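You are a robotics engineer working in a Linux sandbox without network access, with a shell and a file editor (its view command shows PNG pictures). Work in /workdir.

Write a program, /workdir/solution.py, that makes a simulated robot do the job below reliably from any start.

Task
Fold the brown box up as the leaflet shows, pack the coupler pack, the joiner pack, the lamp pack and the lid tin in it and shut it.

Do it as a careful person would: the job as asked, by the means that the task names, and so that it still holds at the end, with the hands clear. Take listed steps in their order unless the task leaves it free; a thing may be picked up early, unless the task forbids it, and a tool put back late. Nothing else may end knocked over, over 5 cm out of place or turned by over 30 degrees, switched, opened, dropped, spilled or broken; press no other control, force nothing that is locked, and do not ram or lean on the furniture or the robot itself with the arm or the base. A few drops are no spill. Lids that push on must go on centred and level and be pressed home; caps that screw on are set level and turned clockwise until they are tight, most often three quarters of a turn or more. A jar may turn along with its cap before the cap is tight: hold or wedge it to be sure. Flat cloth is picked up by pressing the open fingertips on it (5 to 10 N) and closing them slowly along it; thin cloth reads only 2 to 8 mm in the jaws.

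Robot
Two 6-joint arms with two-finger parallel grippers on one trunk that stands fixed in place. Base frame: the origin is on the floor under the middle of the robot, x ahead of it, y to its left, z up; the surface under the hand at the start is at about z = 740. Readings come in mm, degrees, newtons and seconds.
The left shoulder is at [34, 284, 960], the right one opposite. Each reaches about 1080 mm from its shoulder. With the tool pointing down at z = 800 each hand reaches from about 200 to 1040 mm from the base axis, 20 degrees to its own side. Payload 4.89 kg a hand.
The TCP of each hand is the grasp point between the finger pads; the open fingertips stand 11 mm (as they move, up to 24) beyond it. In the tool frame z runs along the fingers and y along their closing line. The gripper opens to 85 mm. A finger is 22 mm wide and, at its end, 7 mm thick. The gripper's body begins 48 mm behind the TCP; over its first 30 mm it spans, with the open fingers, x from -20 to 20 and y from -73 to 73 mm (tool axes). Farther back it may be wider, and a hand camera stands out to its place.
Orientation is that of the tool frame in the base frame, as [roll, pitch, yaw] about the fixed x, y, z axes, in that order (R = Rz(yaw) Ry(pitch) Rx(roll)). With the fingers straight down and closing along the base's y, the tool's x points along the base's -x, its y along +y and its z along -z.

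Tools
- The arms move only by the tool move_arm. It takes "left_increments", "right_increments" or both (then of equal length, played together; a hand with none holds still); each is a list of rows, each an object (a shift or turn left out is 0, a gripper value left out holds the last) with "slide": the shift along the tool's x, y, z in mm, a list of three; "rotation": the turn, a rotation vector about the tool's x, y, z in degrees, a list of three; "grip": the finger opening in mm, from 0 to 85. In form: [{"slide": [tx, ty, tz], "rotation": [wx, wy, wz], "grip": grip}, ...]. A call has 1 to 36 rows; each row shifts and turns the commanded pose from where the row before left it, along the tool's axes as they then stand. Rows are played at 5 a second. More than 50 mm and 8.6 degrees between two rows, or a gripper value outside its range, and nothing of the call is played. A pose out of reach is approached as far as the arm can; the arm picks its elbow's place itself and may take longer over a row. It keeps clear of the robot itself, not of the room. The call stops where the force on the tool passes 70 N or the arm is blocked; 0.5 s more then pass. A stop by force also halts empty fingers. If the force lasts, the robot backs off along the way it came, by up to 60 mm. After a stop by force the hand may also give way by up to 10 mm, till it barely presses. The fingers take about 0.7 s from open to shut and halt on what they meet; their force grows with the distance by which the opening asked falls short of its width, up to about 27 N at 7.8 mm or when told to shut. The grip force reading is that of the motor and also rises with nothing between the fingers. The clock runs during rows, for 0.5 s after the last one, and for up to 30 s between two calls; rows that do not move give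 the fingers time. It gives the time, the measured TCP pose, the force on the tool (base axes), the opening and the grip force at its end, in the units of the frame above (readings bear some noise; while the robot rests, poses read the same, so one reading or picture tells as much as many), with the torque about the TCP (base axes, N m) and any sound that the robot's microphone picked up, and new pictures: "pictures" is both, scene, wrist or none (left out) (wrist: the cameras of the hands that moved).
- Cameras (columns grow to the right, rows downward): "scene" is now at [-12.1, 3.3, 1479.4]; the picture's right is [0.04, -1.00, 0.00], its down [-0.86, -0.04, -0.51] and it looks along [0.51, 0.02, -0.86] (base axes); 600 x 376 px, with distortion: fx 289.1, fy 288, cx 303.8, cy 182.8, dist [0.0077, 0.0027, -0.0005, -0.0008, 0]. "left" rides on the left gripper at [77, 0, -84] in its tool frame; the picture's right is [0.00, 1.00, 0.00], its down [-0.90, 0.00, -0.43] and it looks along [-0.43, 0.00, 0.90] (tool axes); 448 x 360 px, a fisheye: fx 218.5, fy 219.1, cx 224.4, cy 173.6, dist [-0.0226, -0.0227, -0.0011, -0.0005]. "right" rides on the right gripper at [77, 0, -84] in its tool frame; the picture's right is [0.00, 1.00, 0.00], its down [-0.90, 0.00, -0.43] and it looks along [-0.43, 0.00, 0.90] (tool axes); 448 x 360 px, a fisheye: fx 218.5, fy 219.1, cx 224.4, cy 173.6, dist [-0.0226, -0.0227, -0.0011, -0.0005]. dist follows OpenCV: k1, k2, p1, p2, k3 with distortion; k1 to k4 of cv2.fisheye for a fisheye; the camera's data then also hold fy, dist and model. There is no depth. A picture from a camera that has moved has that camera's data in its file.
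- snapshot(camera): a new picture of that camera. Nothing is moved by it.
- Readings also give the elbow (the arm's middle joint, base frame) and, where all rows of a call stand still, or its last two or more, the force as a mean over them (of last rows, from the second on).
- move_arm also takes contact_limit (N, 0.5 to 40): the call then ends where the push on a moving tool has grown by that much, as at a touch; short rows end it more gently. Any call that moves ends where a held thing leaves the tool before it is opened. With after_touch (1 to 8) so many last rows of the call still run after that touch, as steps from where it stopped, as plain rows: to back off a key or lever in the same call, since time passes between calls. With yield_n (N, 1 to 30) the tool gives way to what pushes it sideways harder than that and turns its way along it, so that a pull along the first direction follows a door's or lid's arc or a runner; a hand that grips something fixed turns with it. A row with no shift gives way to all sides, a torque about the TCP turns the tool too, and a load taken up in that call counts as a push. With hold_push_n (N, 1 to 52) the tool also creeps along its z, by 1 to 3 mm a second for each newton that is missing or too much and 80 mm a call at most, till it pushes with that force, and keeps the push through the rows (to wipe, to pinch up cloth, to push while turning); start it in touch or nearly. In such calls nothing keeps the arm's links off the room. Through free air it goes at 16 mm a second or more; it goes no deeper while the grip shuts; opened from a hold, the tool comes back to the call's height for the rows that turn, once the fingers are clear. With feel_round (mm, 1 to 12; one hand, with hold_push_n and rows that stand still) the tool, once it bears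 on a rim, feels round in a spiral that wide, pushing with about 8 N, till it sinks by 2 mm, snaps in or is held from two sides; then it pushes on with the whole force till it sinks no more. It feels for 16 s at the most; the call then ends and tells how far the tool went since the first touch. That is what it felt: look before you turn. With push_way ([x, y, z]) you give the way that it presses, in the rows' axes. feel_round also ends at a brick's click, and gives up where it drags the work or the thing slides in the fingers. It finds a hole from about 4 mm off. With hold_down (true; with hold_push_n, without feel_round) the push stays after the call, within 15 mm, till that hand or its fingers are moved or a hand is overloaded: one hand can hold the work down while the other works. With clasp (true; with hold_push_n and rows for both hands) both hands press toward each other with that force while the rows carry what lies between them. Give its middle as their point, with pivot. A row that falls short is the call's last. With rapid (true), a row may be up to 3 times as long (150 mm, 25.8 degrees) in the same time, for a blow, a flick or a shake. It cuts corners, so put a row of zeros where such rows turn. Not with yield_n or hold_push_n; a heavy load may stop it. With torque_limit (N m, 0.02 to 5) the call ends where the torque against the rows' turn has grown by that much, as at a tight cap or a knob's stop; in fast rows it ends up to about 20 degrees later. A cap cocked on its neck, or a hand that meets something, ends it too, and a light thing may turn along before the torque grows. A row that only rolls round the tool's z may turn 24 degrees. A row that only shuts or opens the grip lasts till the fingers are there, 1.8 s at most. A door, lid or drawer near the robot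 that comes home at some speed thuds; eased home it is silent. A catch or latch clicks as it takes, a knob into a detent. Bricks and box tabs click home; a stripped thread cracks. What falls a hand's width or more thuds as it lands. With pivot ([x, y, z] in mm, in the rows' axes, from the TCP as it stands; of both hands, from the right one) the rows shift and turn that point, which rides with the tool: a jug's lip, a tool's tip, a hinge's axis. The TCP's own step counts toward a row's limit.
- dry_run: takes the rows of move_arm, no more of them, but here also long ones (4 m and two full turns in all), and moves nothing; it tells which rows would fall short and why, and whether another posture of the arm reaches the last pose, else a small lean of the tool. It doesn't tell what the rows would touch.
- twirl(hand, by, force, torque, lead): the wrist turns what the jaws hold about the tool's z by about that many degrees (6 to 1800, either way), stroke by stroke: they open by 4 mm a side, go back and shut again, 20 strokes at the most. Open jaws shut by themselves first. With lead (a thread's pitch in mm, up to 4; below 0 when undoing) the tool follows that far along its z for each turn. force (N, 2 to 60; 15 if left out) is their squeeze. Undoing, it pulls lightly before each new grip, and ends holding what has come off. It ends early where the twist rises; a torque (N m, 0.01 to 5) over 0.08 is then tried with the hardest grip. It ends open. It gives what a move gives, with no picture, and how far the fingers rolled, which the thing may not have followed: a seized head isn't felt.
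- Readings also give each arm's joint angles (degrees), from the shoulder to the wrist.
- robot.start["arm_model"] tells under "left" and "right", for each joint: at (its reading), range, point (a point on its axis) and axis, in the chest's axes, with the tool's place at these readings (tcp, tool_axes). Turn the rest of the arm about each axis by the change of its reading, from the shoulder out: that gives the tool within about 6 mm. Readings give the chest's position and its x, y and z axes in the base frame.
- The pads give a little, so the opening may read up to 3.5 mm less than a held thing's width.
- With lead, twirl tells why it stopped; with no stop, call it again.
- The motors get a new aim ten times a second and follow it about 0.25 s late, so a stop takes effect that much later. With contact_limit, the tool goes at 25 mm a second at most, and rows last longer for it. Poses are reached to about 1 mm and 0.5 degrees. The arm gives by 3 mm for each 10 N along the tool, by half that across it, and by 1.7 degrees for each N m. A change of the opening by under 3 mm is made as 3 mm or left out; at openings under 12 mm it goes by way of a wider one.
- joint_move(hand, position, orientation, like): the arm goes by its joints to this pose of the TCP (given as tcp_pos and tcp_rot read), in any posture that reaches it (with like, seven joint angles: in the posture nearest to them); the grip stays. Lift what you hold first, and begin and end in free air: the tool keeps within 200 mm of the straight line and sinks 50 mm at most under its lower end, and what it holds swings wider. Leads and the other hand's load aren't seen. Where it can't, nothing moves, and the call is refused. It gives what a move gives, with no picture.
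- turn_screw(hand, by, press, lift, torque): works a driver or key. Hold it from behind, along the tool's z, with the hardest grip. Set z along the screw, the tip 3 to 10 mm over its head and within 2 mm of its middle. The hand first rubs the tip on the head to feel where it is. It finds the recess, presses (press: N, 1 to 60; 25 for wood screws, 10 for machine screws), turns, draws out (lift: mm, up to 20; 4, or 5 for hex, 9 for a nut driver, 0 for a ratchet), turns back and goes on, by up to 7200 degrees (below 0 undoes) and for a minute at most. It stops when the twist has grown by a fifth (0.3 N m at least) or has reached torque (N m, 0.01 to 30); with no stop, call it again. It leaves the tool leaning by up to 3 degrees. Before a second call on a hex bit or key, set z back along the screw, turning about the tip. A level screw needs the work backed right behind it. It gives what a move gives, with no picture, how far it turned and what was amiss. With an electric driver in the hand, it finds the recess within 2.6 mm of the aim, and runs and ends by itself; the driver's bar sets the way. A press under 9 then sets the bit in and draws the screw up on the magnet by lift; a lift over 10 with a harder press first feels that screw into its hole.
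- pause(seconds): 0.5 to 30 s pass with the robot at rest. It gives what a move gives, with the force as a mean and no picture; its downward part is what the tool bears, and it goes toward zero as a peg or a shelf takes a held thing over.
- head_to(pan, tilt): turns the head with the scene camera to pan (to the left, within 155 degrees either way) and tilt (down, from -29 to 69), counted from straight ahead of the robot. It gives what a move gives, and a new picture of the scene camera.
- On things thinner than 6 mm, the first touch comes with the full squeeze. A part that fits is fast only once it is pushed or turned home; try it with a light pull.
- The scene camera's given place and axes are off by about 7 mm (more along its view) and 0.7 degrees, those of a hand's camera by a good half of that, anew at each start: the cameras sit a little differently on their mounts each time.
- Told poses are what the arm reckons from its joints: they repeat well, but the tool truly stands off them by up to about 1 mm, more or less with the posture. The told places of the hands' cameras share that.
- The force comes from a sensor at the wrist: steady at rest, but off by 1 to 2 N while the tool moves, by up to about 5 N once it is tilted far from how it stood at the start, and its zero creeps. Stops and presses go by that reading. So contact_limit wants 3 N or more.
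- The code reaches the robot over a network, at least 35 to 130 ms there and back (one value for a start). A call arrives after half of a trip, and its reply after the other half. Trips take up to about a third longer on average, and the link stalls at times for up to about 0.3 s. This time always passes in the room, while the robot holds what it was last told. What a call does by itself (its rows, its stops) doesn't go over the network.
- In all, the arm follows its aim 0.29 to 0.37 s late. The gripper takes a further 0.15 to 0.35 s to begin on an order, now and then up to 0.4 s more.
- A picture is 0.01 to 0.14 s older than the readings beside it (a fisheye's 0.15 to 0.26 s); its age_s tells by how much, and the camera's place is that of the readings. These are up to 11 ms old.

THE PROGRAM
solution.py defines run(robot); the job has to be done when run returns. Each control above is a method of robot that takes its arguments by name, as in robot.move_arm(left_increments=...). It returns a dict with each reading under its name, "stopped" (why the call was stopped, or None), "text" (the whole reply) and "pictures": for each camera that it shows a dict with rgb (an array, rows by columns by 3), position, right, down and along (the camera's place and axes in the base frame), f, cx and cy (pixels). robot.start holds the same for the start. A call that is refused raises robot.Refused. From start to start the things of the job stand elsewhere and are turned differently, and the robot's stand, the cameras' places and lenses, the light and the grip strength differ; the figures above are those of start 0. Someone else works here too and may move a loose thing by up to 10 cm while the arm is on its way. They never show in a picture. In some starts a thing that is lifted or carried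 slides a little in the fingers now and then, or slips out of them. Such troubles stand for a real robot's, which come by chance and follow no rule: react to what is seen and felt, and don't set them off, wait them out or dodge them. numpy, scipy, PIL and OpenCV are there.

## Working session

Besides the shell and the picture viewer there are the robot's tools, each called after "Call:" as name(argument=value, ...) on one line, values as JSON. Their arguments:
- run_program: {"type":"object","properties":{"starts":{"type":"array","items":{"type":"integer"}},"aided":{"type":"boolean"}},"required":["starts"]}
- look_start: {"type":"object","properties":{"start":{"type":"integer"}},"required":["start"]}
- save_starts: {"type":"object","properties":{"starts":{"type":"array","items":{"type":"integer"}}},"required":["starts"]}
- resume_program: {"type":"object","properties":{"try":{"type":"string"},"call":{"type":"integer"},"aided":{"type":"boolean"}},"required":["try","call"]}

Start 0 reads:
time_s: 0.0
left_tcp_pos: [525.6, 194.4, 1034.6]
left_tcp_rot: [180.0, 0.0, -180.0]
left_contact_force: [0.0, 0.0, 0.0]
left_moment: [0.0, 0.0, 0.0]
left_width: 85.2
left_gripper_force: 0.0
left_joint angles: [10.9, 3.1, 0.0, 102.8, 105.9, 90.0, 10.9]
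left_elbow: [81.0, 409.0, 1384.0]
right_tcp_pos: [503.1, -365.6, 1046.0]
right_tcp_rot: [-180.0, 0.0, -180.0]
right_contact_force: [0.0, 0.0, 0.0]
right_moment: [0.0, 0.0, 0.0]
right_width: 85.2
right_gripper_force: 0.1
right_joint angles: [-10.5, -7.5, 0.0, 111.3, 103.8, 90.0, -10.5]
right_elbow: [6.8, -403.0, 1380.9]
chest position: [-0.1, -0.0, 960.0]
chest axes: [[1.0, 0.0004, 0.0], [-0.0004, 1.0, 0.0], [0.0, 0.0, 1.0]]
head pan, tilt: [2.5, 59.3]
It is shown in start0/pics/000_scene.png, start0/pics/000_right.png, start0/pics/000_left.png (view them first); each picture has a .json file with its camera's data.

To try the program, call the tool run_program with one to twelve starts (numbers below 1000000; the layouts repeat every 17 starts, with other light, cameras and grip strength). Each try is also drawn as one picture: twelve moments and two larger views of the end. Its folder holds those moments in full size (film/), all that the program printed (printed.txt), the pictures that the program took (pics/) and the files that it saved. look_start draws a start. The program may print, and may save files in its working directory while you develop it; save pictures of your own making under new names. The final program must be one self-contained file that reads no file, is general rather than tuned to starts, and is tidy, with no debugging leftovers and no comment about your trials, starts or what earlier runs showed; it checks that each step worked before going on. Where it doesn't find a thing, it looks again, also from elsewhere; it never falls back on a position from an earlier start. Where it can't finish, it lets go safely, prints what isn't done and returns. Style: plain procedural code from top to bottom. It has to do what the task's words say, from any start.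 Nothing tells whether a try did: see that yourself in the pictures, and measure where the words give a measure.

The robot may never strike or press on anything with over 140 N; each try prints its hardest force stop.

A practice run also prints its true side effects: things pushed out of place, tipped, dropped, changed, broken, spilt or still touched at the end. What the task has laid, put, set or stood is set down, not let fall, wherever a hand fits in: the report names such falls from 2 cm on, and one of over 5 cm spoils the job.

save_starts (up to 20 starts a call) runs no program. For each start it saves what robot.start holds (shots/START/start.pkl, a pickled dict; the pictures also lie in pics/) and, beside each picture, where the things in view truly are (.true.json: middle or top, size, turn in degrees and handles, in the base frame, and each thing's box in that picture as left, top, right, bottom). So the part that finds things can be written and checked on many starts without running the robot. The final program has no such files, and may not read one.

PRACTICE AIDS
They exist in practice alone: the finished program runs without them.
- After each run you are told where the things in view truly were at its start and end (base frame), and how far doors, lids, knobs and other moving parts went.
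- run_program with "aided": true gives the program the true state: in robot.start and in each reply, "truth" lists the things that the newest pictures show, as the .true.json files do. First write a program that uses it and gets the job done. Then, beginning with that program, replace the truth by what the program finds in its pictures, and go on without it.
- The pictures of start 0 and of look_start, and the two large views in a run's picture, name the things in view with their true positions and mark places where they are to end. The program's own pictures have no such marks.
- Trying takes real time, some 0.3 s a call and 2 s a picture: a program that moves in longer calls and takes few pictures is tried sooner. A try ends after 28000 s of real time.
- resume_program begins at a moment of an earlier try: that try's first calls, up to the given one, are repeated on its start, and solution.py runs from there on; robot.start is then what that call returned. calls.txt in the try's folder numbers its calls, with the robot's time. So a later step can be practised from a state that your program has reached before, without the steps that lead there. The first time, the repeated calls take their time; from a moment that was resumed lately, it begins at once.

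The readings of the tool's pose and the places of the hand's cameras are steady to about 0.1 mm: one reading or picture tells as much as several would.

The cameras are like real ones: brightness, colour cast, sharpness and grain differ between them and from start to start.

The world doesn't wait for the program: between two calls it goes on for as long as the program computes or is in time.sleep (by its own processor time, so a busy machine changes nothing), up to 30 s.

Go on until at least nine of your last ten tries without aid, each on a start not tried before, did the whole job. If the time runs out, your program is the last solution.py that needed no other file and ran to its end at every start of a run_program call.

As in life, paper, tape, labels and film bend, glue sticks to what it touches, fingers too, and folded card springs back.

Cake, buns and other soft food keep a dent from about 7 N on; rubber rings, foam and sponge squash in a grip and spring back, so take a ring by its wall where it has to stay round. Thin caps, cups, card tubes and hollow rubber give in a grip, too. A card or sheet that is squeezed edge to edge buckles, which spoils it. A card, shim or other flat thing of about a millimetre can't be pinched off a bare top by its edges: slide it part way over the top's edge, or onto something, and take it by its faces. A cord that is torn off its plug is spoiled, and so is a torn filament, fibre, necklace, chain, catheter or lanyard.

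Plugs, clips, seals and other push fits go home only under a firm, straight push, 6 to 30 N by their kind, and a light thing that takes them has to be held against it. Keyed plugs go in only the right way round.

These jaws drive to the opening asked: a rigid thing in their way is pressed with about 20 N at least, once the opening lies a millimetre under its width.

```bash
cd /workdir; ls -laR . | head -50; cat start0/pics/*.json; nproc; free -g; python3 -V
```

```text
.:
total 16
drwxr-xr-x  4 agent agent 4096 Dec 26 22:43 .
drwxr-xr-x 22 root  root  4096 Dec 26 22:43 ..
drwxr-xr-x  2 agent agent 4096 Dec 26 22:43 pics
drwxr-xr-x  3 agent agent 4096 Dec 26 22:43 start0

./pics:
total 8
drwxr-xr-x 2 agent agent 4096 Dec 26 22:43 .
drwxr-xr-x 4 agent agent 4096 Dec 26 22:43 ..

./start0:
total 12
drwxr-xr-x 3 agent agent 4096 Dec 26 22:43 .
drwxr-xr-x 4 agent agent 4096 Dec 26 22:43 ..
drwxr-xr-x 2 agent agent 4096 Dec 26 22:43 pics

./start0/pics:
total 768
drwxr-xr-x 2 agent agent   4096 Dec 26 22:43 .
drwxr-xr-x 3 agent agent   4096 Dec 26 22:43 ..
-rw-r--r-- 1 agent agent    272 Jan  1  1970 000_left.json
-rw-r--r-- 1 agent agent 227337 Jan  1  1970 000_left.png
-rw-r--r-- 1 agent agent    274 Jan  1  1970 000_right.json
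-rw-r--r-- 1 agent agent 228666 Jan  1  1970 000_right.png
-rw-r--r-- 1 agent agent    271 Jan  1  1970 000_scene.json
-rw-r--r-- 1 agent agent 306828 Jan  1  1970 000_scene.png
{"position": [449.0, 194.2, 1119.4], "right": [-0.0001, 1.0, 0.0001], "down": [0.9027, 0.0001, 0.4303], "along": [0.4303, 0.0001, -0.9027], "f": 218.5, "cx": 224.4, "cy": 173.6, "fy": 219.1, "dist": [-0.0226, -0.0227, -0.0011, -0.0005], "model": "fisheye", "age_s": 0.261}{"position": [426.4, -366.6, 1130.5], "right": [-0.0001, 1.0, 0.0001], "down": [0.9025, -0.0001, 0.4306], "along": [0.4306, 0.0001, -0.9025], "f": 218.5, "cx": 224.4, "cy": 173.6, "fy": 219.1, "dist": [-0.0226, -0.0227, -0.0011, -0.0005], "model": "fisheye", "age_s": 0.161}{"position": [-12.1, 3.3, 1479.4], "right": [0.0443, -0.999, 0.0], "down": [-0.8587, -0.0381, -0.511], "along": [0.5105, 0.0226, -0.8596], "f": 289.1, "cx": 303.8, "cy": 182.8, "fy": 288.0, "dist": [0.0077, 0.0027, -0.0005, -0.0008, 0], "model": "radial", "age_s": 0.021}2
               total        used        free      shared  buff/cache   available
Mem:               3           0           3           0           0           3
Swap:              0           0           0
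Python 3.13.15
```

View /workdir/start0/pics/000_scene.png

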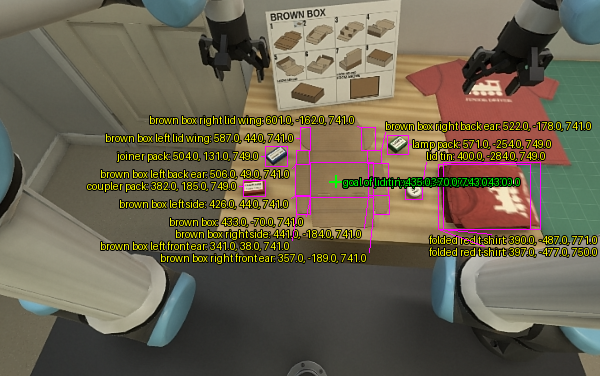

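View /workdir/start0/pics/000_left.png

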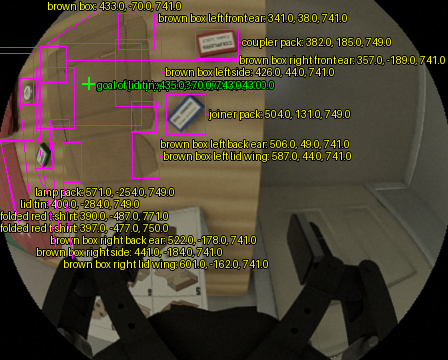

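View /workdir/start0/pics/000_right.png

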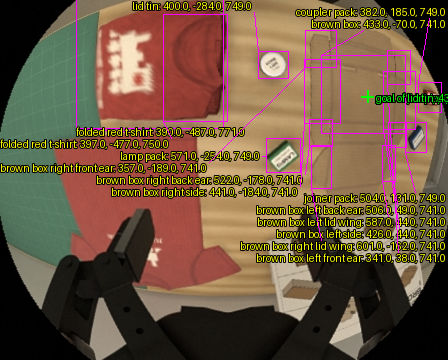

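Call:
save_starts(starts=[0,1,2,3,4,5,6,7,8,9,10,11,12,13,14,15,16])

```text
shots/0: start.pkl, pics/000_scene.true.json, pics/000_right.true.json, pics/000_left.true.json
shots/1: start.pkl, pics/000_scene.true.json, pics/000_right.true.json, pics/000_left.true.json
shots/2: start.pkl, pics/000_scene.true.json, pics/000_right.true.json, pics/000_left.true.json
shots/3: start.pkl, pics/000_scene.true.json, pics/000_right.true.json, pics/000_left.true.json
shots/4: start.pkl, pics/000_scene.true.json, pics/000_right.true.json, pics/000_left.true.json
shots/5: start.pkl, pics/000_scene.true.json, pics/000_right.true.json, pics/000_left.true.json
shots/6: start.pkl, pics/000_scene.true.json, pics/000_right.true.json, pics/000_left.true.json
shots/7: start.pkl, pics/000_scene.true.json, pics/000_right.true.json, pics/000_left.true.json
shots/8: start.pkl, pics/000_scene.true.json, pics/000_right.true.json, pics/000_left.true.json
shots/9: start.pkl, pics/000_scene.true.json, pics/000_right.true.json, pics/000_left.true.json
shots/10: start.pkl, pics/000_scene.true.json, pics/000_right.true.json, pics/000_left.true.json
shots/11: start.pkl, pics/000_scene.true.json, pics/000_right.true.json, pics/000_left.true.json
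shots/12: start.pkl, pics/000_scene.true.json, pics/000_right.true.json, pics/000_left.true.json
shots/13: start.pkl, pics/000_scene.true.json, pics/000_right.true.json, pics/000_left.true.json
shots/14: start.pkl, pics/000_scene.true.json, pics/000_right.true.json, pics/000_left.true.json
shots/15: start.pkl, pics/000_scene.true.json, pics/000_right.true.json, pics/000_left.true.json
shots/16: start.pkl, pics/000_scene.true.json, pics/000_right.true.json, pics/000_left.true.json
```

```bash
cd /workdir; ls -R shots/0; cat shots/0/pics/000_scene.true.json; python3 -c "
import pickle
d=pickle.load(open('shots/0/start.pkl','rb'))
for k,v in d.items():
    if k!='pictures': print(k,v)
for k,v in d['pictures'].items(): print(k,{a:(b if a!='rgb' else b.shape) for a,b in v.items()})
"
```

```text
shots/0:
pics
start.pkl

shots/0/pics:
000_left.json
000_left.png
000_left.true.json
000_right.json
000_right.png
000_right.true.json
000_scene.json
000_scene.png
000_scene.true.json
{"time_s": 0.0, "things": [{"name": "brown box", "centre": [433.0, -70.0, 741.0], "size": [183.0, 118.0, 3.0], "yaw": -86.0, "tilt": 0, "foot_top_z": [740.0, 743.0], "box": [310, 162, 373, 197]}, {"name": "coupler pack", "centre": [382.0, 185.0, 749.0], "size": [62.0, 40.0, 19.0], "yaw": -80.0, "tilt": 0, "foot_top_z": [740.0, 759.0], "box": [243, 180, 265, 196]}, {"name": "brown box inside", "top": [435.0, -70.0, 743.0], "size": [156.0, 81.0], "yaw": -86.0}, {"name": "joiner pack", "centre": [504.0, 131.0, 749.0], "size": [60.0, 36.0, 18.0], "yaw": 135.0, "tilt": 0, "foot_top_z": [740.0, 758.0], "box": [265, 146, 287, 166]}, {"name": "lamp pack", "centre": [571.0, -254.0, 749.0], "size": [52.0, 38.0, 19.0], "yaw": -46.0, "tilt": 0, "foot_top_z": [740.0, 759.0], "box": [387, 135, 408, 154]}, {"name": "lid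 tin", "centre": [400.0, -284.0, 749.0], "size": [45.0, 45.0, 18.0], "yaw": 128.0, "tilt": 0, "foot_top_z": [740.0, 758.0], "box": [405, 183, 422, 199]}, {"name": "folded red t-shirt", "centre": [390.0, -487.0, 771.0], "size": [215.0, 244.0, 21.0], "yaw": 1.0, "tilt": 0, "foot_top_z": [761.0, 781.0], "box": [443, 162, 540, 229]}, {"name": "brown box left back ear", "centre": [506.0, 49.0, 741.0], "handles": [[526.0, 41.0, 741.0]], "moves": "turns", "axis": [0.07, -1.0, 0.0], "pivot": [481.0, 48.0, 741.0], "now": 0.0, "shut_open": [90.0, 0.0], "box": [296, 150, 309, 164]}, {"name": "folded red t-shirt", "centre": [397.0, -477.0, 750.0], "size": [215.0, 244.0, 21.0], "yaw": -1.0, "tilt": 0, "foot_top_z": [738.0, 762.0], "box": [438, 164, 530, 229]}, {"name": "brown box left lid wing", "centre": [587.0, 44.0, 741.0], "handles": [[596.0, 57.0, 741.0]], "moves": "turns", "axis": [1.0, 0.07, 0.0], "pivot": [585.0, 28.0, 741.0], "now": 0.0, "shut_open": [90.0, 0.0], "box": [300, 127, 310, 150]}, {"name": "brown box left side", "centre": [426.0, 44.0, 741.0], "moves": "turns", "axis": [1.0, 0.07, 0.0], "pivot": [427.0, 21.0, 741.0], "now": 0.0, "shut_open": [90.0, 0.0], "box": [295, 164, 310, 196]}, {"name": "brown box right back ear", "centre": [522.0, -178.0, 741.0], "handles": [[541.0, -173.0, 741.0]], "moves": "turns", "axis": [0.07, -1.0, 0.0], "pivot": [497.0, -181.0, 741.0], "now": 0.0, "shut_open": [90.0, 0.0], "box": [367, 150, 381, 163]}, {"name": "brown box right side", "centre": [441.0, -184.0, 741.0], "moves": "turns", "axis": [-1.0, -0.07, 0.0], "pivot": [439.0, -161.0, 741.0], "now": 0.0, "shut_open": [90.0, 0.0], "box": [368, 163, 388, 195]}, {"name": "brown box right lid wing", "centre": [601.0, -162.0, 741.0], "handles": [[612.0, -174.0, 741.0]], "moves": "turns",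 "axis": [-1.0, -0.07, 0.0], "pivot": [597.0, -146.0, 741.0], "now": 0.0, "shut_open": [90.0, 0.0], "box": [361, 127, 375, 150]}, {"name": "brown box left front ear", "centre": [341.0, 38.0, 741.0], "handles": [[320.0, 27.0, 741.0]], "moves": "turns", "axis": [-0.07, 1.0, 0.0], "pivot": [370.0, 41.0, 741.0], "now": -0.0, "shut_open": [90.0, 0.0], "box": [296, 195, 310, 214]}, {"name": "brown box right front ear", "centre": [357.0, -189.0, 741.0], "handles": [[334.0, -187.0, 741.0]], "moves": "turns", "axis": [-0.07, 1.0, 0.0], "pivot": [385.0, -188.0, 741.0], "now": -0.0, "shut_open": [90.0, 0.0], "box": [373, 195, 389, 214]}]}stopped None
text time_s: 0.0
left_tcp_pos: [525.6, 194.4, 1034.6]
left_tcp_rot: [180.0, 0.0, -180.0]
left_contact_force: [0.0, 0.0, 0.0]
left_moment: [0.0, 0.0, 0.0]
left_width: 85.2
left_gripper_force: 0.0
left_joint angles: [10.9, 3.1, 0.0, 102.8, 105.9, 90.0, 10.9]
left_elbow: [81.0, 409.0, 1384.0]
right_tcp_pos: [503.1, -365.6, 1046.0]
right_tcp_rot: [-180.0, 0.0, -180.0]
right_contact_force: [0.0, 0.0, 0.0]
right_moment: [0.0, 0.0, 0.0]
right_width: 85.2
right_gripper_force: 0.1
right_joint angles: [-10.5, -7.5, 0.0, 111.3, 103.8, 90.0, -10.5]
right_elbow: [6.8, -403.0, 1380.9]
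chest position: [-0.1, -0.0, 960.0]
chest axes: [[1.0, 0.0004, 0.0], [-0.0004, 1.0, 0.0], [0.0, 0.0, 1.0]]
head pan, tilt: [2.5, 59.3]
time_s 0.0
left_tcp_pos [525.6, 194.4, 1034.6]
left_tcp_rot [180.0, 0.0, -180.0]
left_contact_force [0.0, 0.0, 0.0]
left_moment [0.0, 0.0, 0.0]
left_width 85.2
left_gripper_force 0.0
left_joint angles [10.9, 3.1, 0.0, 102.8, 105.9, 90.0, 10.9]
left_elbow [81.0, 409.0, 1384.0]
right_tcp_pos [503.1, -365.6, 1046.0]
right_tcp_rot [-180.0, 0.0, -180.0]
right_contact_force [0.0, 0.0, 0.0]
right_moment [0.0, 0.0, 0.0]
right_width 85.2
right_gripper_force 0.1
right_joint angles [-10.5, -7.5, 0.0, 111.3, 103.8, 90.0, -10.5]
right_elbow [6.8, -403.0, 1380.9]
chest position [-0.1, -0.0, 960.0]
chest axes [[1.0, 0.0004, 0.0], [-0.0004, 1.0, 0.0], [0.0, 0.0, 1.0]]
head pan, tilt [2.5, 59.3]
arm_model {'left': {'at': [10.85, 3.1, 0.0, 102.82, 105.92, 89.99, 10.87], 'range': [[-170.0, 170.0], [-95.0, 112.0], [0.0, 0.0], [2.0, 164.0], [-66.0, 273.0], [-170.0, 170.0], [-175.0, 175.0]], 'point': [[60.0, 420.0, 0.0], [34.0, 284.5, 0.0], [34.0, 284.5, 0.0], [81.3, 408.8, 424.4], [451.5, 337.8, 316.8], [427.6, 213.1, 316.8], [525.8, 194.2, 216.8]], 'axis': [[0.0, 0.0, -1.0], [0.1883, 0.9821, 0.0], [0.0, 0.0, 0.0], [0.1883, 0.9821, 0.0], [-0.1883, -0.9821, 0.0], [0.9821, -0.1883, -0.0002], [0.0002, 0.0001, 1.0]], 'slides': [False, False, False, False, False, False, False], 'tcp': [525.7, 194.2, 74.7], 'tool_axes': [[-1.0, -0.0002, 0.0002], [-0.0002, 1.0, -0.0001], [-0.0002, -0.0001, -1.0]]}, 'right': {'at': [-10.53, -7.46, 0.0, 111.26, 103.83, 90.0, -10.54], 'range': [[-170.0, 170.0], [-95.0, 112.0], [0.0, 0.0], [2.0, 164.0], [-66.0, 273.0], [-170.0, 170.0], [-175.0, 175.0]], 'point': [[60.0, -420.0, 0.0], [85.2, -284.3, 0.0], [85.2, -284.3, 0.0], [7.0, -403.0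, 421.4], [381.3, -472.6, 327.9], [404.5, -347.7, 327.9], [502.9, -366.0, 228.0]], 'axis': [[0.0, 0.0, 1.0], [0.1827, 0.9832, 0.0], [0.0, 0.0, 0.0], [0.1827, 0.9832, 0.0], [-0.1827, -0.9832, 0.0], [-0.9832, 0.1827, -0.0006], [0.0006, -0.0001, -1.0]], 'slides': [False, False, False, False, False, False, False], 'tcp': [503.0, -366.0, 85.9], 'tool_axes': [[-1.0, -0.0003, -0.0006], [-0.0003, 1.0, -0.0001], [0.0006, -0.0001, -1.0]]}}
scene {'position': array([ -12.1,    3.3, 1479.4]), 'right': array([ 0.0443, -0.999 ,  0.    ]), 'down': array([-0.8587, -0.0381, -0.511 ]), 'along': array([ 0.5105,  0.0226, -0.8596]), 'f': 289.1, 'cx': 303.8, 'cy': 182.8, 'fy': 288.0, 'dist': array([ 0.0077,  0.0027, -0.0005, -0.0008,  0.    ]), 'model': 'radial', 'age_s': 0.021, 'rgb': (376, 600, 3)}
right {'position': array([ 426.4, -366.6, 1130.5]), 'right': array([-1.e-04,  1.e+00,  1.e-04]), 'down': array([ 9.025e-01, -1.000e-04,  4.306e-01]), 'along': array([ 4.306e-01,  1.000e-04, -9.025e-01]), 'f': 218.5, 'cx': 224.4, 'cy': 173.6, 'fy': 219.1, 'dist': array([-0.0226, -0.0227, -0.0011, -0.0005]), 'model': 'fisheye', 'age_s': 0.161, 'rgb': (360, 448, 3)}
left {'position': array([ 449. ,  194.2, 1119.4]), 'right': array([-1.e-04,  1.e+00,  1.e-04]), 'down': array([9.027e-01, 1.000e-04, 4.303e-01]), 'along': array([ 4.303e-01,  1.000e-04, -9.027e-01]), 'f': 218.5, 'cx': 224.4, 'cy': 173.6, 'fy': 219.1, 'dist': array([-0.0226, -0.0227, -0.0011, -0.0005]), 'model': 'fisheye', 'age_s': 0.261, 'rgb': (360, 448, 3)}
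```

```bash
cd /workdir; mkdir -p v; python3 -c "
from PIL import Image
im=Image.open('shots/0/pics/000_scene.png')
im.crop((220,0,460,260)).resize((1200,1300),Image.LANCZOS).save('v/a.png')
W=Image.new('RGB',(1800,376*3))
for i in range(9):
    W.paste(Image.open(f'shots/{i}/pics/000_scene.png'),(600*(i%3),376*(i//3)))
W.save('v/b.png')
W=Image.new('RGB',(1800,376*3))
for i in range(8):
    W.paste(Image.open(f'shots/{i+9}/pics/000_scene.png'),(600*(i%3),376*(i//3)))
W.save('v/c.png')
"
```

```text
(no output)
```

View /workdir/v/a.png

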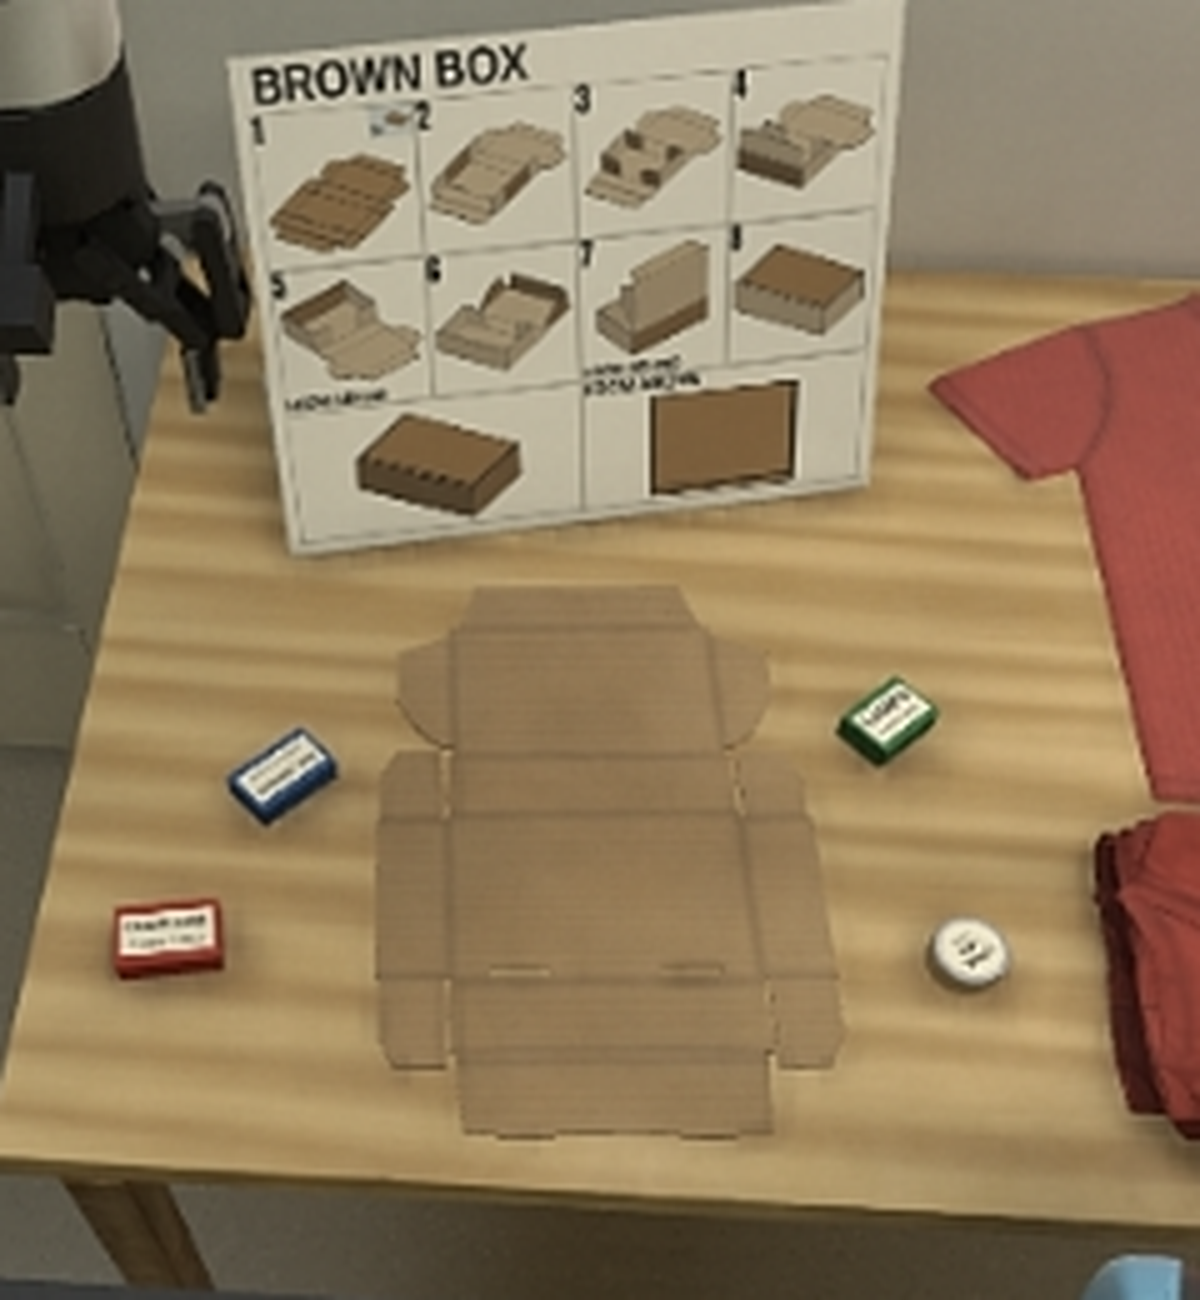

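View /workdir/v/b.png

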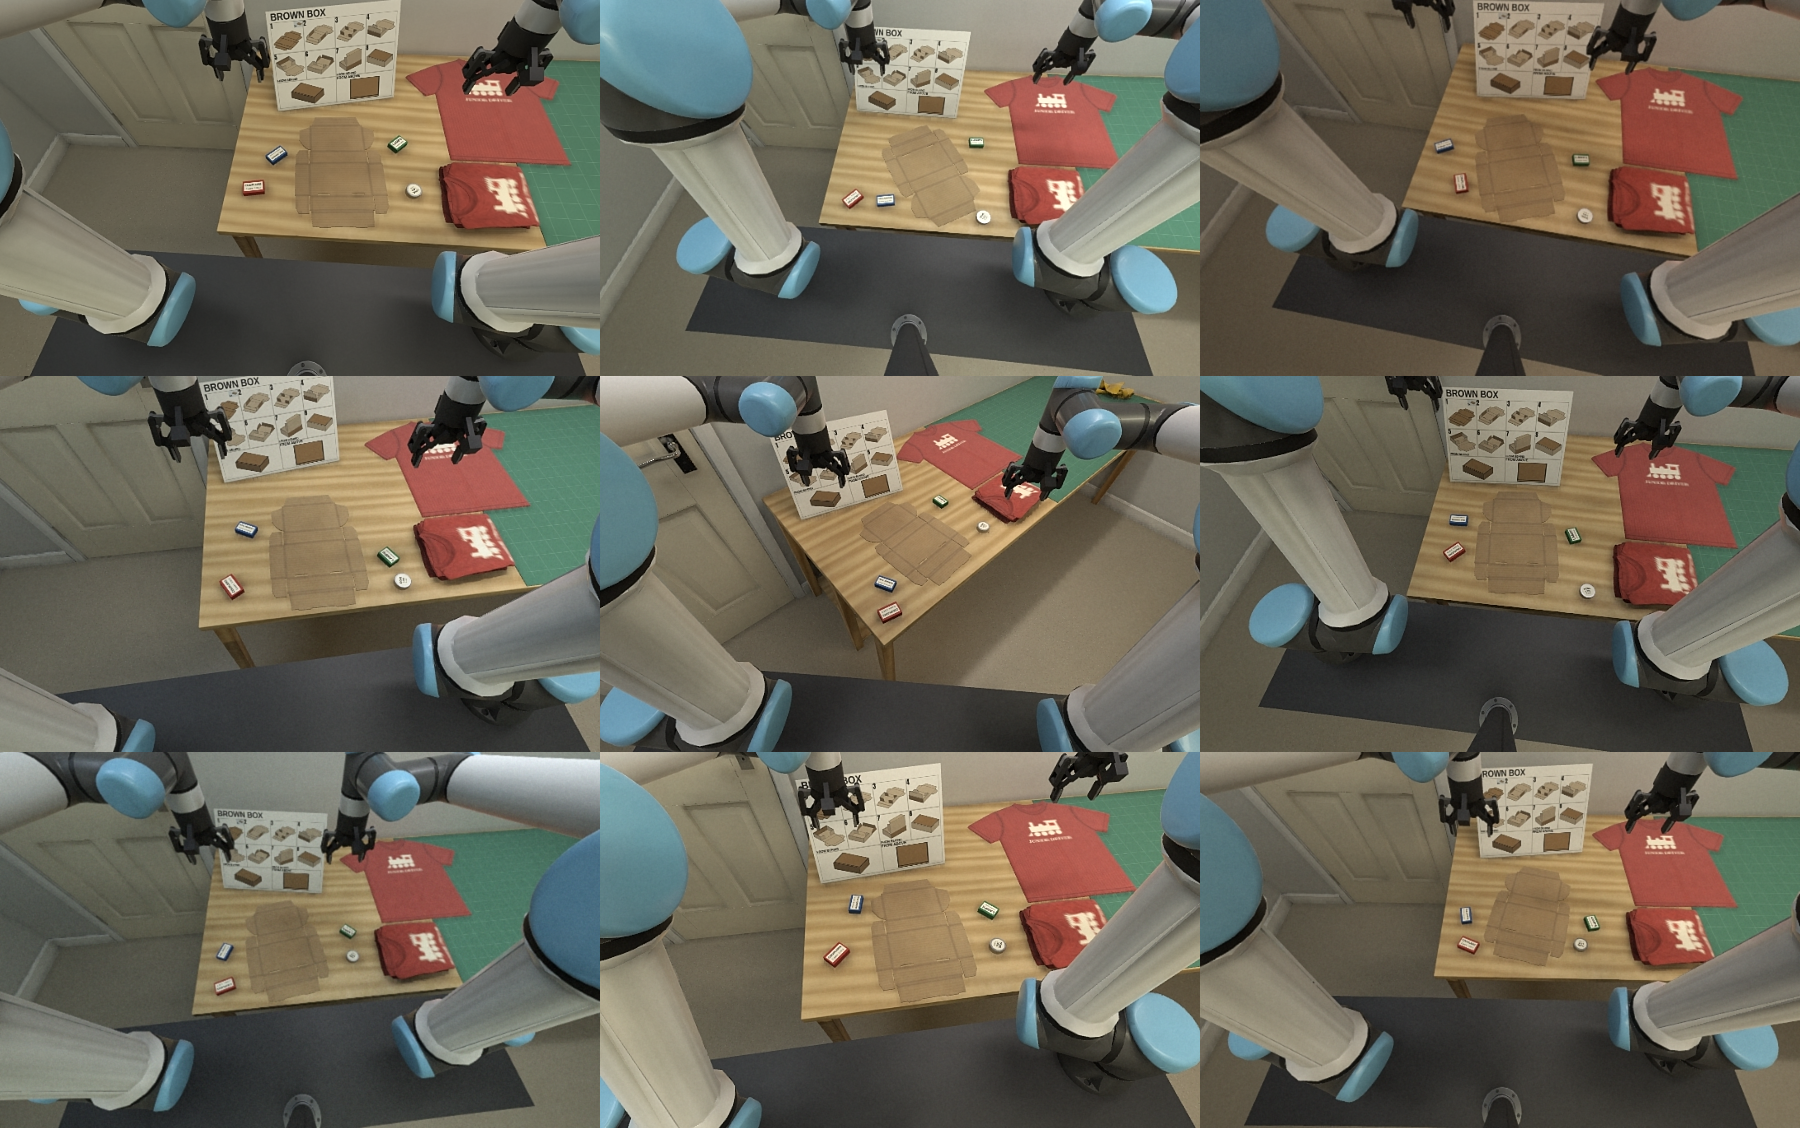

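View /workdir/v/c.png

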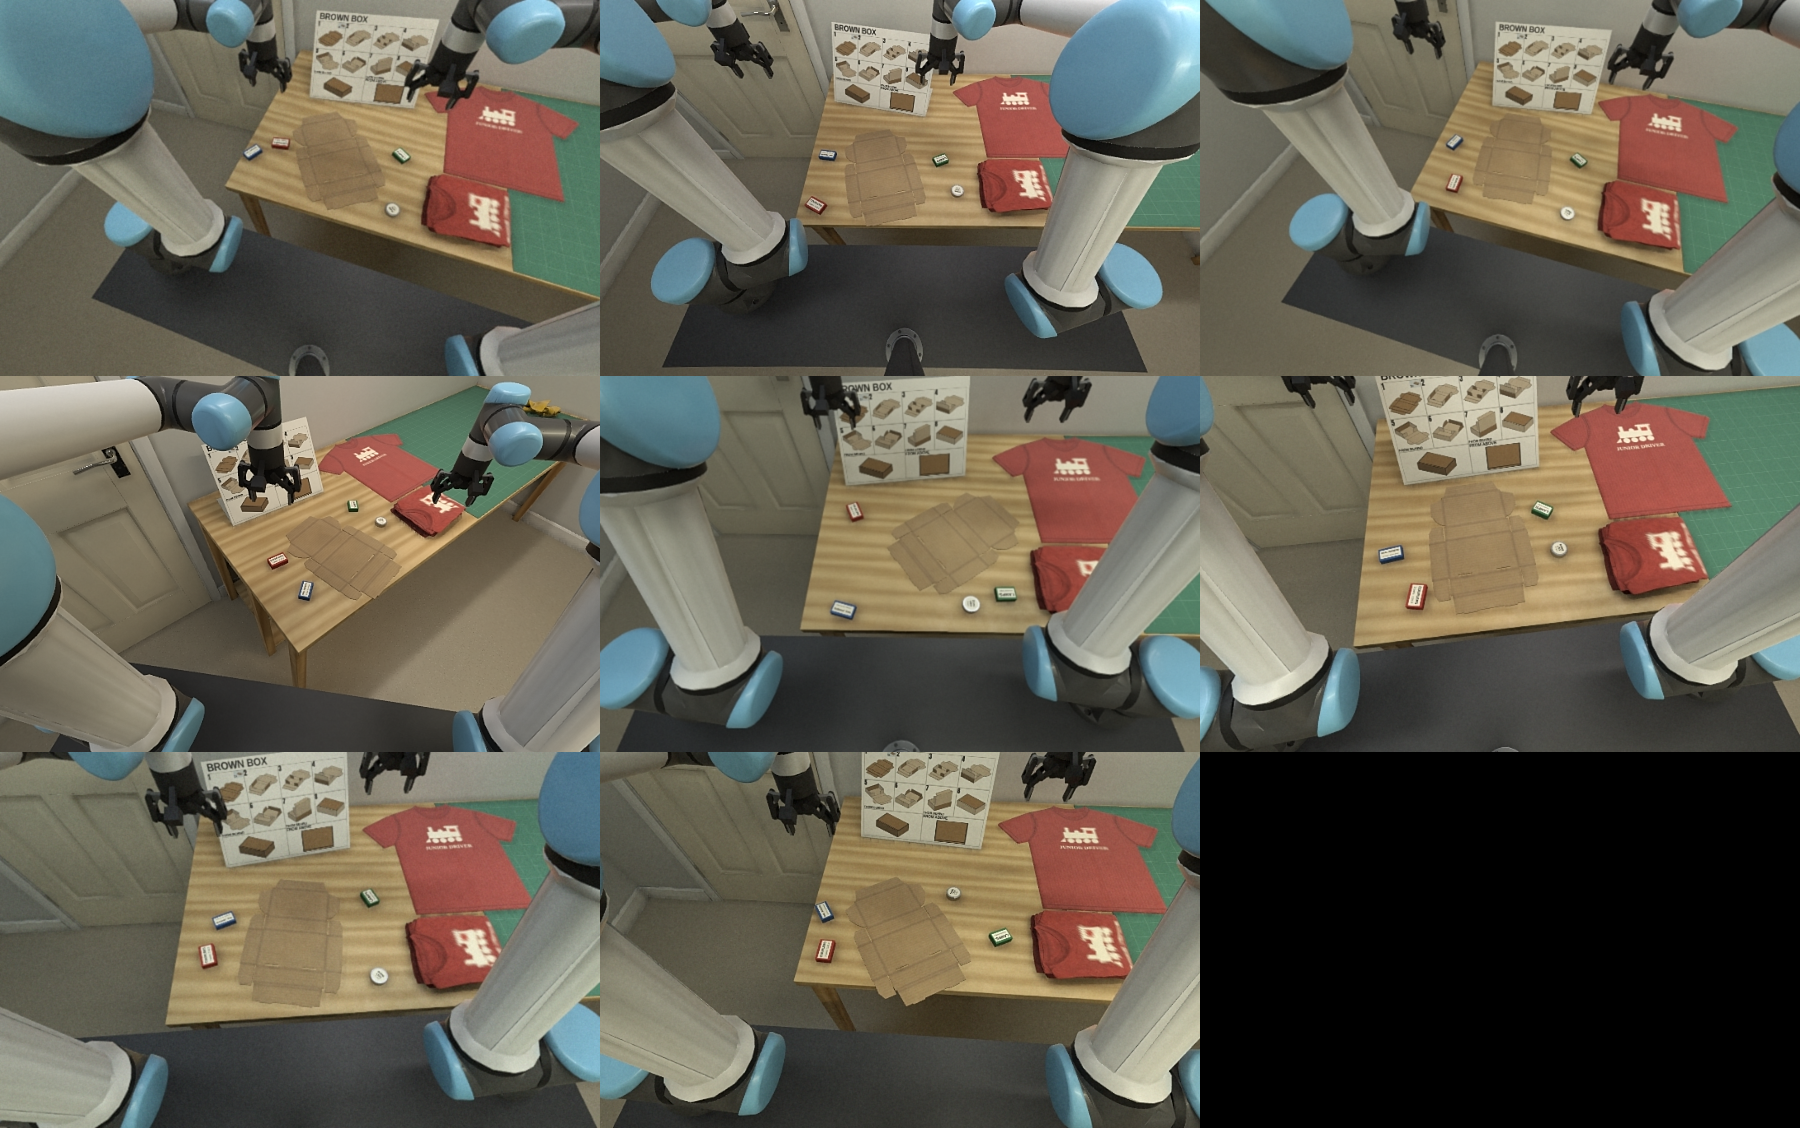

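```bash
cd /workdir; python3 -c "
import json,pickle
names=set()
for i in range(17):
    T={}
    for c in ['scene','left','right']:
        for t in json.load(open(f'shots/{i}/pics/000_{c}.true.json'))['things']:
            T[t['name']]=t; names.add(t['name'])
    d=pickle.load(open(f'shots/{i}/start.pkl','rb'))
    print(i,d['left_tcp_pos'],d['right_tcp_pos'],d['head pan, tilt'],d['pictures']['scene']['f'], d['pictures']['left']['f'], d['chest position'])
    for n in T:
        if 'pivot' not in T[n] and 'shirt' not in n: print('    ',n,T[n].get('centre',T[n].get('top')),T[n].get('size'),T[n].get('yaw'))
print(names)
"
```

```text
0 [525.6, 194.4, 1034.6] [503.1, -365.6, 1046.0] [2.5, 59.3] 289.1 218.5 [-0.1, -0.0, 960.0]
     brown box [433.0, -70.0, 741.0] [183.0, 118.0, 3.0] -86.0
     coupler pack [382.0, 185.0, 749.0] [62.0, 40.0, 19.0] -80.0
     brown box inside [435.0, -70.0, 743.0] [156.0, 81.0] -86.0
     joiner pack [504.0, 131.0, 749.0] [60.0, 36.0, 18.0] 135.0
     lamp pack [571.0, -254.0, 749.0] [52.0, 38.0, 19.0] -46.0
     lid tin [400.0, -284.0, 749.0] [45.0, 45.0, 18.0] 128.0
1 [630.6, 183.3, 987.5] [636.3, -393.4, 977.2] [4.5, 62.4] 234.6 218.5 [0.0, 0.1, 960.1]
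     brown box [463.0, -20.0, 741.0] [183.0, 118.0, 3.0] 118.0
     coupler pack [286.0, 218.0, 749.0] [62.0, 40.0, 19.0] 138.0
     brown box inside [462.0, -20.0, 743.0] [156.0, 81.0] 118.0
     joiner pack [288.0, 105.0, 749.0] [60.0, 36.0, 18.0] -80.0
     lamp pack [556.0, -216.0, 749.0] [52.0, 38.0, 19.0] -88.0
     lid tin [251.0, -219.0, 749.0] [45.0, 45.0, 18.0] -34.0
     box leaflet [784.0, 63.0, 873.0] [420.0, 193.0, 265.0] -92.0
2 [587.6, 309.5, 1070.2] [580.2, -169.8, 1018.6] [9.7, 63.7] 247.2 218.5 [-0.1, -0.0, 959.9]
     brown box [372.0, 27.0, 741.0] [183.0, 118.0, 3.0] -70.0
     coupler pack [302.0, 203.0, 749.0] [62.0, 40.0, 19.0] -159.0
     brown box inside [374.0, 27.0, 743.0] [156.0, 81.0] -70.0
     joiner pack [432.0, 297.0, 749.0] [60.0, 36.0, 18.0] 121.0
     lamp pack [457.0, -174.0, 749.0] [52.0, 38.0, 19.0] -81.0
     lid tin [259.0, -192.0, 749.0] [45.0, 45.0, 18.0] 74.0
     box leaflet [809.0, 41.0, 873.0] [420.0, 193.0, 265.0] -82.0
3 [543.8, 136.5, 1071.2] [503.1, -376.9, 1034.9] [-7.4, 57.1] 308.8 218.5 [-0.1, 0.1, 959.9]
     brown box [464.0, -110.0, 741.0] [183.0, 118.0, 3.0] -92.0
     coupler pack [397.0, 133.0, 749.0] [62.0, 40.0, 19.0] 31.0
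     brown box inside [465.0, -110.0, 743.0] [156.0, 81.0] -92.0
     joiner pack [591.0, 88.0, 749.0] [60.0, 36.0, 18.0] -120.0
     lamp pack [437.0, -316.0, 749.0] [52.0, 38.0, 19.0] 30.0
     lid tin [353.0, -331.0, 749.0] [45.0, 45.0, 18.0] -14.0
4 [587.7, 262.3, 1027.5] [617.9, -277.0, 994.7] [4.1, 53.4] 277.7 218.5 [0.1, 0.1, 959.9]
     brown box [634.0, -9.0, 741.0] [183.0, 118.0, 3.0] -41.0
     coupler pack [361.0, 76.0, 749.0] [62.0, 40.0, 19.0] 122.0
     brown box inside [635.0, -8.0, 743.0] [156.0, 81.0] -41.0
     joiner pack [458.0, 99.0, 749.0] [60.0, 36.0, 18.0] -108.0
     lamp pack [857.0, -75.0, 749.0] [52.0, 38.0, 19.0] -135.0
     lid tin [729.0, -230.0, 749.0] [45.0, 45.0, 18.0] -30.0
5 [692.1, 321.7, 1015.2] [601.7, -306.4, 982.2] [6.4, 63.0] 252.5 218.5 [0.1, 0.0, 959.9]
     brown box [393.0, -2.0, 741.0] [183.0, 118.0, 3.0] -85.0
     coupler pack [357.0, 201.0, 749.0] [62.0, 40.0, 19.0] 136.0
     brown box inside [395.0, -2.0, 743.0] [156.0, 81.0] -85.0
     joiner pack [483.0, 210.0, 749.0] [60.0, 36.0, 18.0] 92.0
     lamp pack [462.0, -188.0, 749.0] [52.0, 38.0, 19.0] 21.0
     lid tin [266.0, -228.0, 749.0] [45.0, 45.0, 18.0] -75.0
     box leaflet [771.0, 75.0, 873.0] [420.0, 193.0, 265.0] -87.0
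6 [526.6, 191.0, 1057.3] [528.1, -188.5, 1025.9] [-5.8, 58.7] 234.2 218.5 [0.1, -0.1, 960.1]
     brown box [373.0, 15.0, 741.0] [183.0, 118.0, 3.0] -82.0
     coupler pack [275.0, 220.0, 749.0] [62.0, 40.0, 19.0] 107.0
     brown box inside [374.0, 15.0, 743.0] [156.0, 81.0] -82.0
     joiner pack [404.0, 230.0, 749.0] [60.0, 36.0, 18.0] -24.0
     lamp pack [445.0, -226.0, 749.0] [52.0, 38.0, 19.0] 45.0
     lid tin [339.0, -219.0, 749.0] [45.0, 45.0, 18.0] 46.0
7 [642.4, 78.5, 1000.7] [586.4, -485.1, 1064.3] [-7.8, 56.9] 305.4 218.5 [-0.1, 0.1, 959.9]
     brown box [412.0, -111.0, 741.0] [183.0, 118.0, 3.0] -88.0
     coupler pack [412.0, 126.0, 749.0] [62.0, 40.0, 19.0] -45.0
     brown box inside [414.0, -111.0, 743.0] [156.0, 81.0] -88.0
     joiner pack [583.0, 65.0, 749.0] [60.0, 36.0, 18.0] 168.0
     lamp pack [507.0, -332.0, 749.0] [52.0, 38.0, 19.0] 45.0
     lid tin [381.0, -322.0, 749.0] [45.0, 45.0, 18.0] 150.0
     box leaflet [802.0, -27.0, 873.0] [420.0, 193.0, 265.0] -85.0
8 [552.4, 93.9, 1027.5] [554.6, -365.3, 1044.5] [1.1, 61.2] 248.1 218.5 [-0.1, 0.1, 960.0]
     brown box [454.0, -80.0, 741.0] [183.0, 118.0, 3.0] -103.0
     coupler pack [350.0, 120.0, 749.0] [62.0, 40.0, 19.0] -113.0
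     brown box inside [455.0, -81.0, 743.0] [156.0, 81.0] -103.0
     joiner pack [466.0, 138.0, 749.0] [60.0, 36.0, 18.0] -170.0
     lamp pack [443.0, -297.0, 749.0] [52.0, 38.0, 19.0] -169.0
     lid tin [358.0, -246.0, 749.0] [45.0, 45.0, 18.0] 76.0
9 [536.6, 327.9, 984.1] [549.9, -108.6, 1034.7] [18.8, 59.5] 260.1 218.5 [0.2, 0.0, 959.9]
     brown box [493.0, 78.0, 741.0] [183.0, 118.0, 3.0] -58.0
     coupler pack [516.0, 302.0, 749.0] [62.0, 40.0, 19.0] 99.0
     brown box inside [495.0, 79.0, 743.0] [156.0, 81.0] -58.0
     joiner pack [447.0, 384.0, 749.0] [60.0, 36.0, 18.0] -31.0
     lamp pack [595.0, -121.0, 749.0] [52.0, 38.0, 19.0] 53.0
     lid tin [376.0, -123.0, 749.0] [45.0, 45.0, 18.0] 47.0
10 [640.6, 474.0, 1015.5] [652.0, -101.8, 987.7] [0.5, 60.1] 232.6 218.5 [0.0, -0.0, 959.8]
     brown box [409.0, 80.0, 741.0] [183.0, 118.0, 3.0] -76.0
     coupler pack [311.0, 306.0, 749.0] [62.0, 40.0, 19.0] -118.0
     brown box inside [411.0, 80.0, 743.0] [156.0, 81.0] -76.0
     joiner pack [524.0, 302.0, 749.0] [60.0, 36.0, 18.0] 81.0
     lamp pack [505.0, -134.0, 749.0] [52.0, 38.0, 19.0] 114.0
     lid tin [371.0, -184.0, 749.0] [45.0, 45.0, 18.0] 79.0
     box leaflet [880.0, 99.0, 873.0] [420.0, 193.0, 265.0] -103.0
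11 [618.3, 438.7, 1030.4] [649.0, -175.9, 1031.5] [15.2, 60.2] 242.7 218.5 [0.0, 0.0, 960.0]
     brown box [487.0, 105.0, 741.0] [183.0, 118.0, 3.0] -85.0
     coupler pack [344.0, 282.0, 749.0] [62.0, 40.0, 19.0] -179.0
     brown box inside [489.0, 105.0, 743.0] [156.0, 81.0] -85.0
     joiner pack [515.0, 348.0, 749.0] [60.0, 36.0, 18.0] -18.0
     lamp pack [560.0, -123.0, 749.0] [52.0, 38.0, 19.0] 54.0
     lid tin [336.0, -112.0, 749.0] [45.0, 45.0, 18.0] -114.0
     box leaflet [880.0, 76.0, 873.0] [420.0, 193.0, 265.0] -81.0
12 [529.8, 183.5, 1055.5] [690.9, -312.9, 973.3] [8.3, 50.7] 274.7 218.5 [0.2, 0.1, 960.0]
     brown box [623.0, -49.0, 741.0] [183.0, 118.0, 3.0] -34.0
     coupler pack [570.0, 201.0, 749.0] [62.0, 40.0, 19.0] -52.0
     brown box inside [624.0, -48.0, 743.0] [156.0, 81.0] -34.0
     joiner pack [463.0, 87.0, 749.0] [60.0, 36.0, 18.0] -5.0
     lamp pack [896.0, -49.0, 749.0] [52.0, 38.0, 19.0] -171.0
     lid tin [816.0, -159.0, 749.0] [45.0, 45.0, 18.0] -73.0
13 [698.8, 194.7, 978.0] [700.3, -369.8, 1005.6] [0.9, 59.9] 287.3 218.5 [0.1, -0.1, 960.2]
     brown box [467.0, -121.0, 741.0] [183.0, 118.0, 3.0] -145.0
     coupler pack [580.0, 164.0, 749.0] [62.0, 40.0, 19.0] -157.0
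     brown box inside [468.0, -123.0, 743.0] [156.0, 81.0] -145.0
     joiner pack [247.0, 160.0, 749.0] [60.0, 36.0, 18.0] 75.0
     lamp pack [299.0, -277.0, 749.0] [52.0, 38.0, 19.0] 92.0
     lid tin [266.0, -179.0, 749.0] [45.0, 45.0, 18.0] 178.0
     box leaflet [824.0, 11.0, 873.0] [420.0, 193.0, 265.0] -82.0
14 [734.7, 325.4, 986.6] [565.2, -279.3, 1035.5] [-6.5, 61.5] 314.1 218.5 [0.1, -0.0, 959.9]
     brown box [404.0, 4.0, 741.0] [183.0, 118.0, 3.0] -86.0
     coupler pack [299.0, 172.0, 749.0] [62.0, 40.0, 19.0] 169.0
     brown box inside [406.0, 4.0, 743.0] [156.0, 81.0] -86.0
     joiner pack [428.0, 241.0, 749.0] [60.0, 36.0, 18.0] -81.0
     lamp pack [524.0, -182.0, 749.0] [52.0, 38.0, 19.0] 54.0
     lid tin [389.0, -203.0, 749.0] [45.0, 45.0, 18.0] -171.0
     box leaflet [781.0, 12.0, 873.0] [420.0, 193.0, 265.0] -86.0
15 [525.6, 194.5, 1035.1] [644.9, -246.3, 1039.0] [-3.8, 59.7] 304.0 218.5 [-0.0, 0.1, 960.0]
     brown box [380.0, 3.0, 741.0] [183.0, 118.0, 3.0] -99.0
     coupler pack [372.0, 231.0, 749.0] [62.0, 40.0, 19.0] 14.0
     brown box inside [382.0, 2.0, 743.0] [156.0, 81.0] -99.0
     joiner pack [485.0, 195.0, 749.0] [60.0, 36.0, 18.0] 112.0
     lamp pack [540.0, -239.0, 749.0] [52.0, 38.0, 19.0] 21.0
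     lid tin [282.0, -216.0, 749.0] [45.0, 45.0, 18.0] -144.0
     box leaflet [824.0, 11.0, 873.0] [420.0, 193.0, 265.0] -81.0
16 [560.2, 262.7, 1008.2] [707.2, -295.3, 1021.5] [3.9, 57.7] 308.2 218.5 [-0.0, -0.0, 960.0]
     brown box [422.0, 21.0, 741.0] [183.0, 118.0, 3.0] -61.0
     coupler pack [385.0, 250.0, 749.0] [62.0, 40.0, 19.0] -2.0
     brown box inside [424.0, 22.0, 743.0] [156.0, 81.0] -61.0
     joiner pack [515.0, 281.0, 749.0] [60.0, 36.0, 18.0] 32.0
     lamp pack [459.0, -228.0, 749.0] [52.0, 38.0, 19.0] 115.0
     lid tin [609.0, -101.0, 749.0] [45.0, 45.0, 18.0] -20.0
{'brown box back wall', 'brown box right back ear', 'brown box inner wall', 'brown box left back ear', 'coupler pack', 'brown box right side', 'lamp pack', 'brown box wall top', 'brown box lid', 'brown box', 'folded red t-shirt', 'brown box left lid wing', 'brown box front wall', 'brown box lid flap', 'brown box right front ear', 'joiner pack', 'brown box inside', 'brown box right lid wing', 'red t-shirt', 'box leaflet', 'brown box left side', 'brown box left front ear', 'door lever', 'lid tin'}
```

Call:
look_start(start=13)

```text
time_s: 0.0
left_tcp_pos: [698.8, 194.7, 978.0]
left_tcp_rot: [180.0, 0.0, 180.0]
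left_contact_force: [0.0, 0.0, 0.0]
left_moment: [0.0, 0.0, 0.0]
left_width: 85.3
left_gripper_force: 0.0
left_joint angles: [8.1, 26.7, 0.0, 81.1, 107.7, 90.0, 8.1]
left_elbow: [247.9, 386.1, 1340.0]
right_tcp_pos: [700.3, -369.8, 1005.6]
right_tcp_rot: [-179.9, 0.0, -179.9]
right_contact_force: [0.0, 0.0, 0.0]
right_moment: [0.0, 0.0, 0.0]
right_width: 85.3
right_gripper_force: 0.1
right_joint angles: [-7.5, 20.9, 0.0, 85.4, 106.3, 90.1, -7.7]
right_elbow: [211.0, -432.9, 1357.2]
chest position: [0.1, -0.1, 960.2]
chest axes: [[1.0, 0.0004, 0.0], [-0.0004, 1.0, 0.0], [0.0, 0.0, 1.0]]
head pan, tilt: [0.9, 59.9]
pictures: runs/002_start13/pics/000_scene.png, runs/002_start13/pics/000_right.png, runs/002_start13/pics/000_left.png
```

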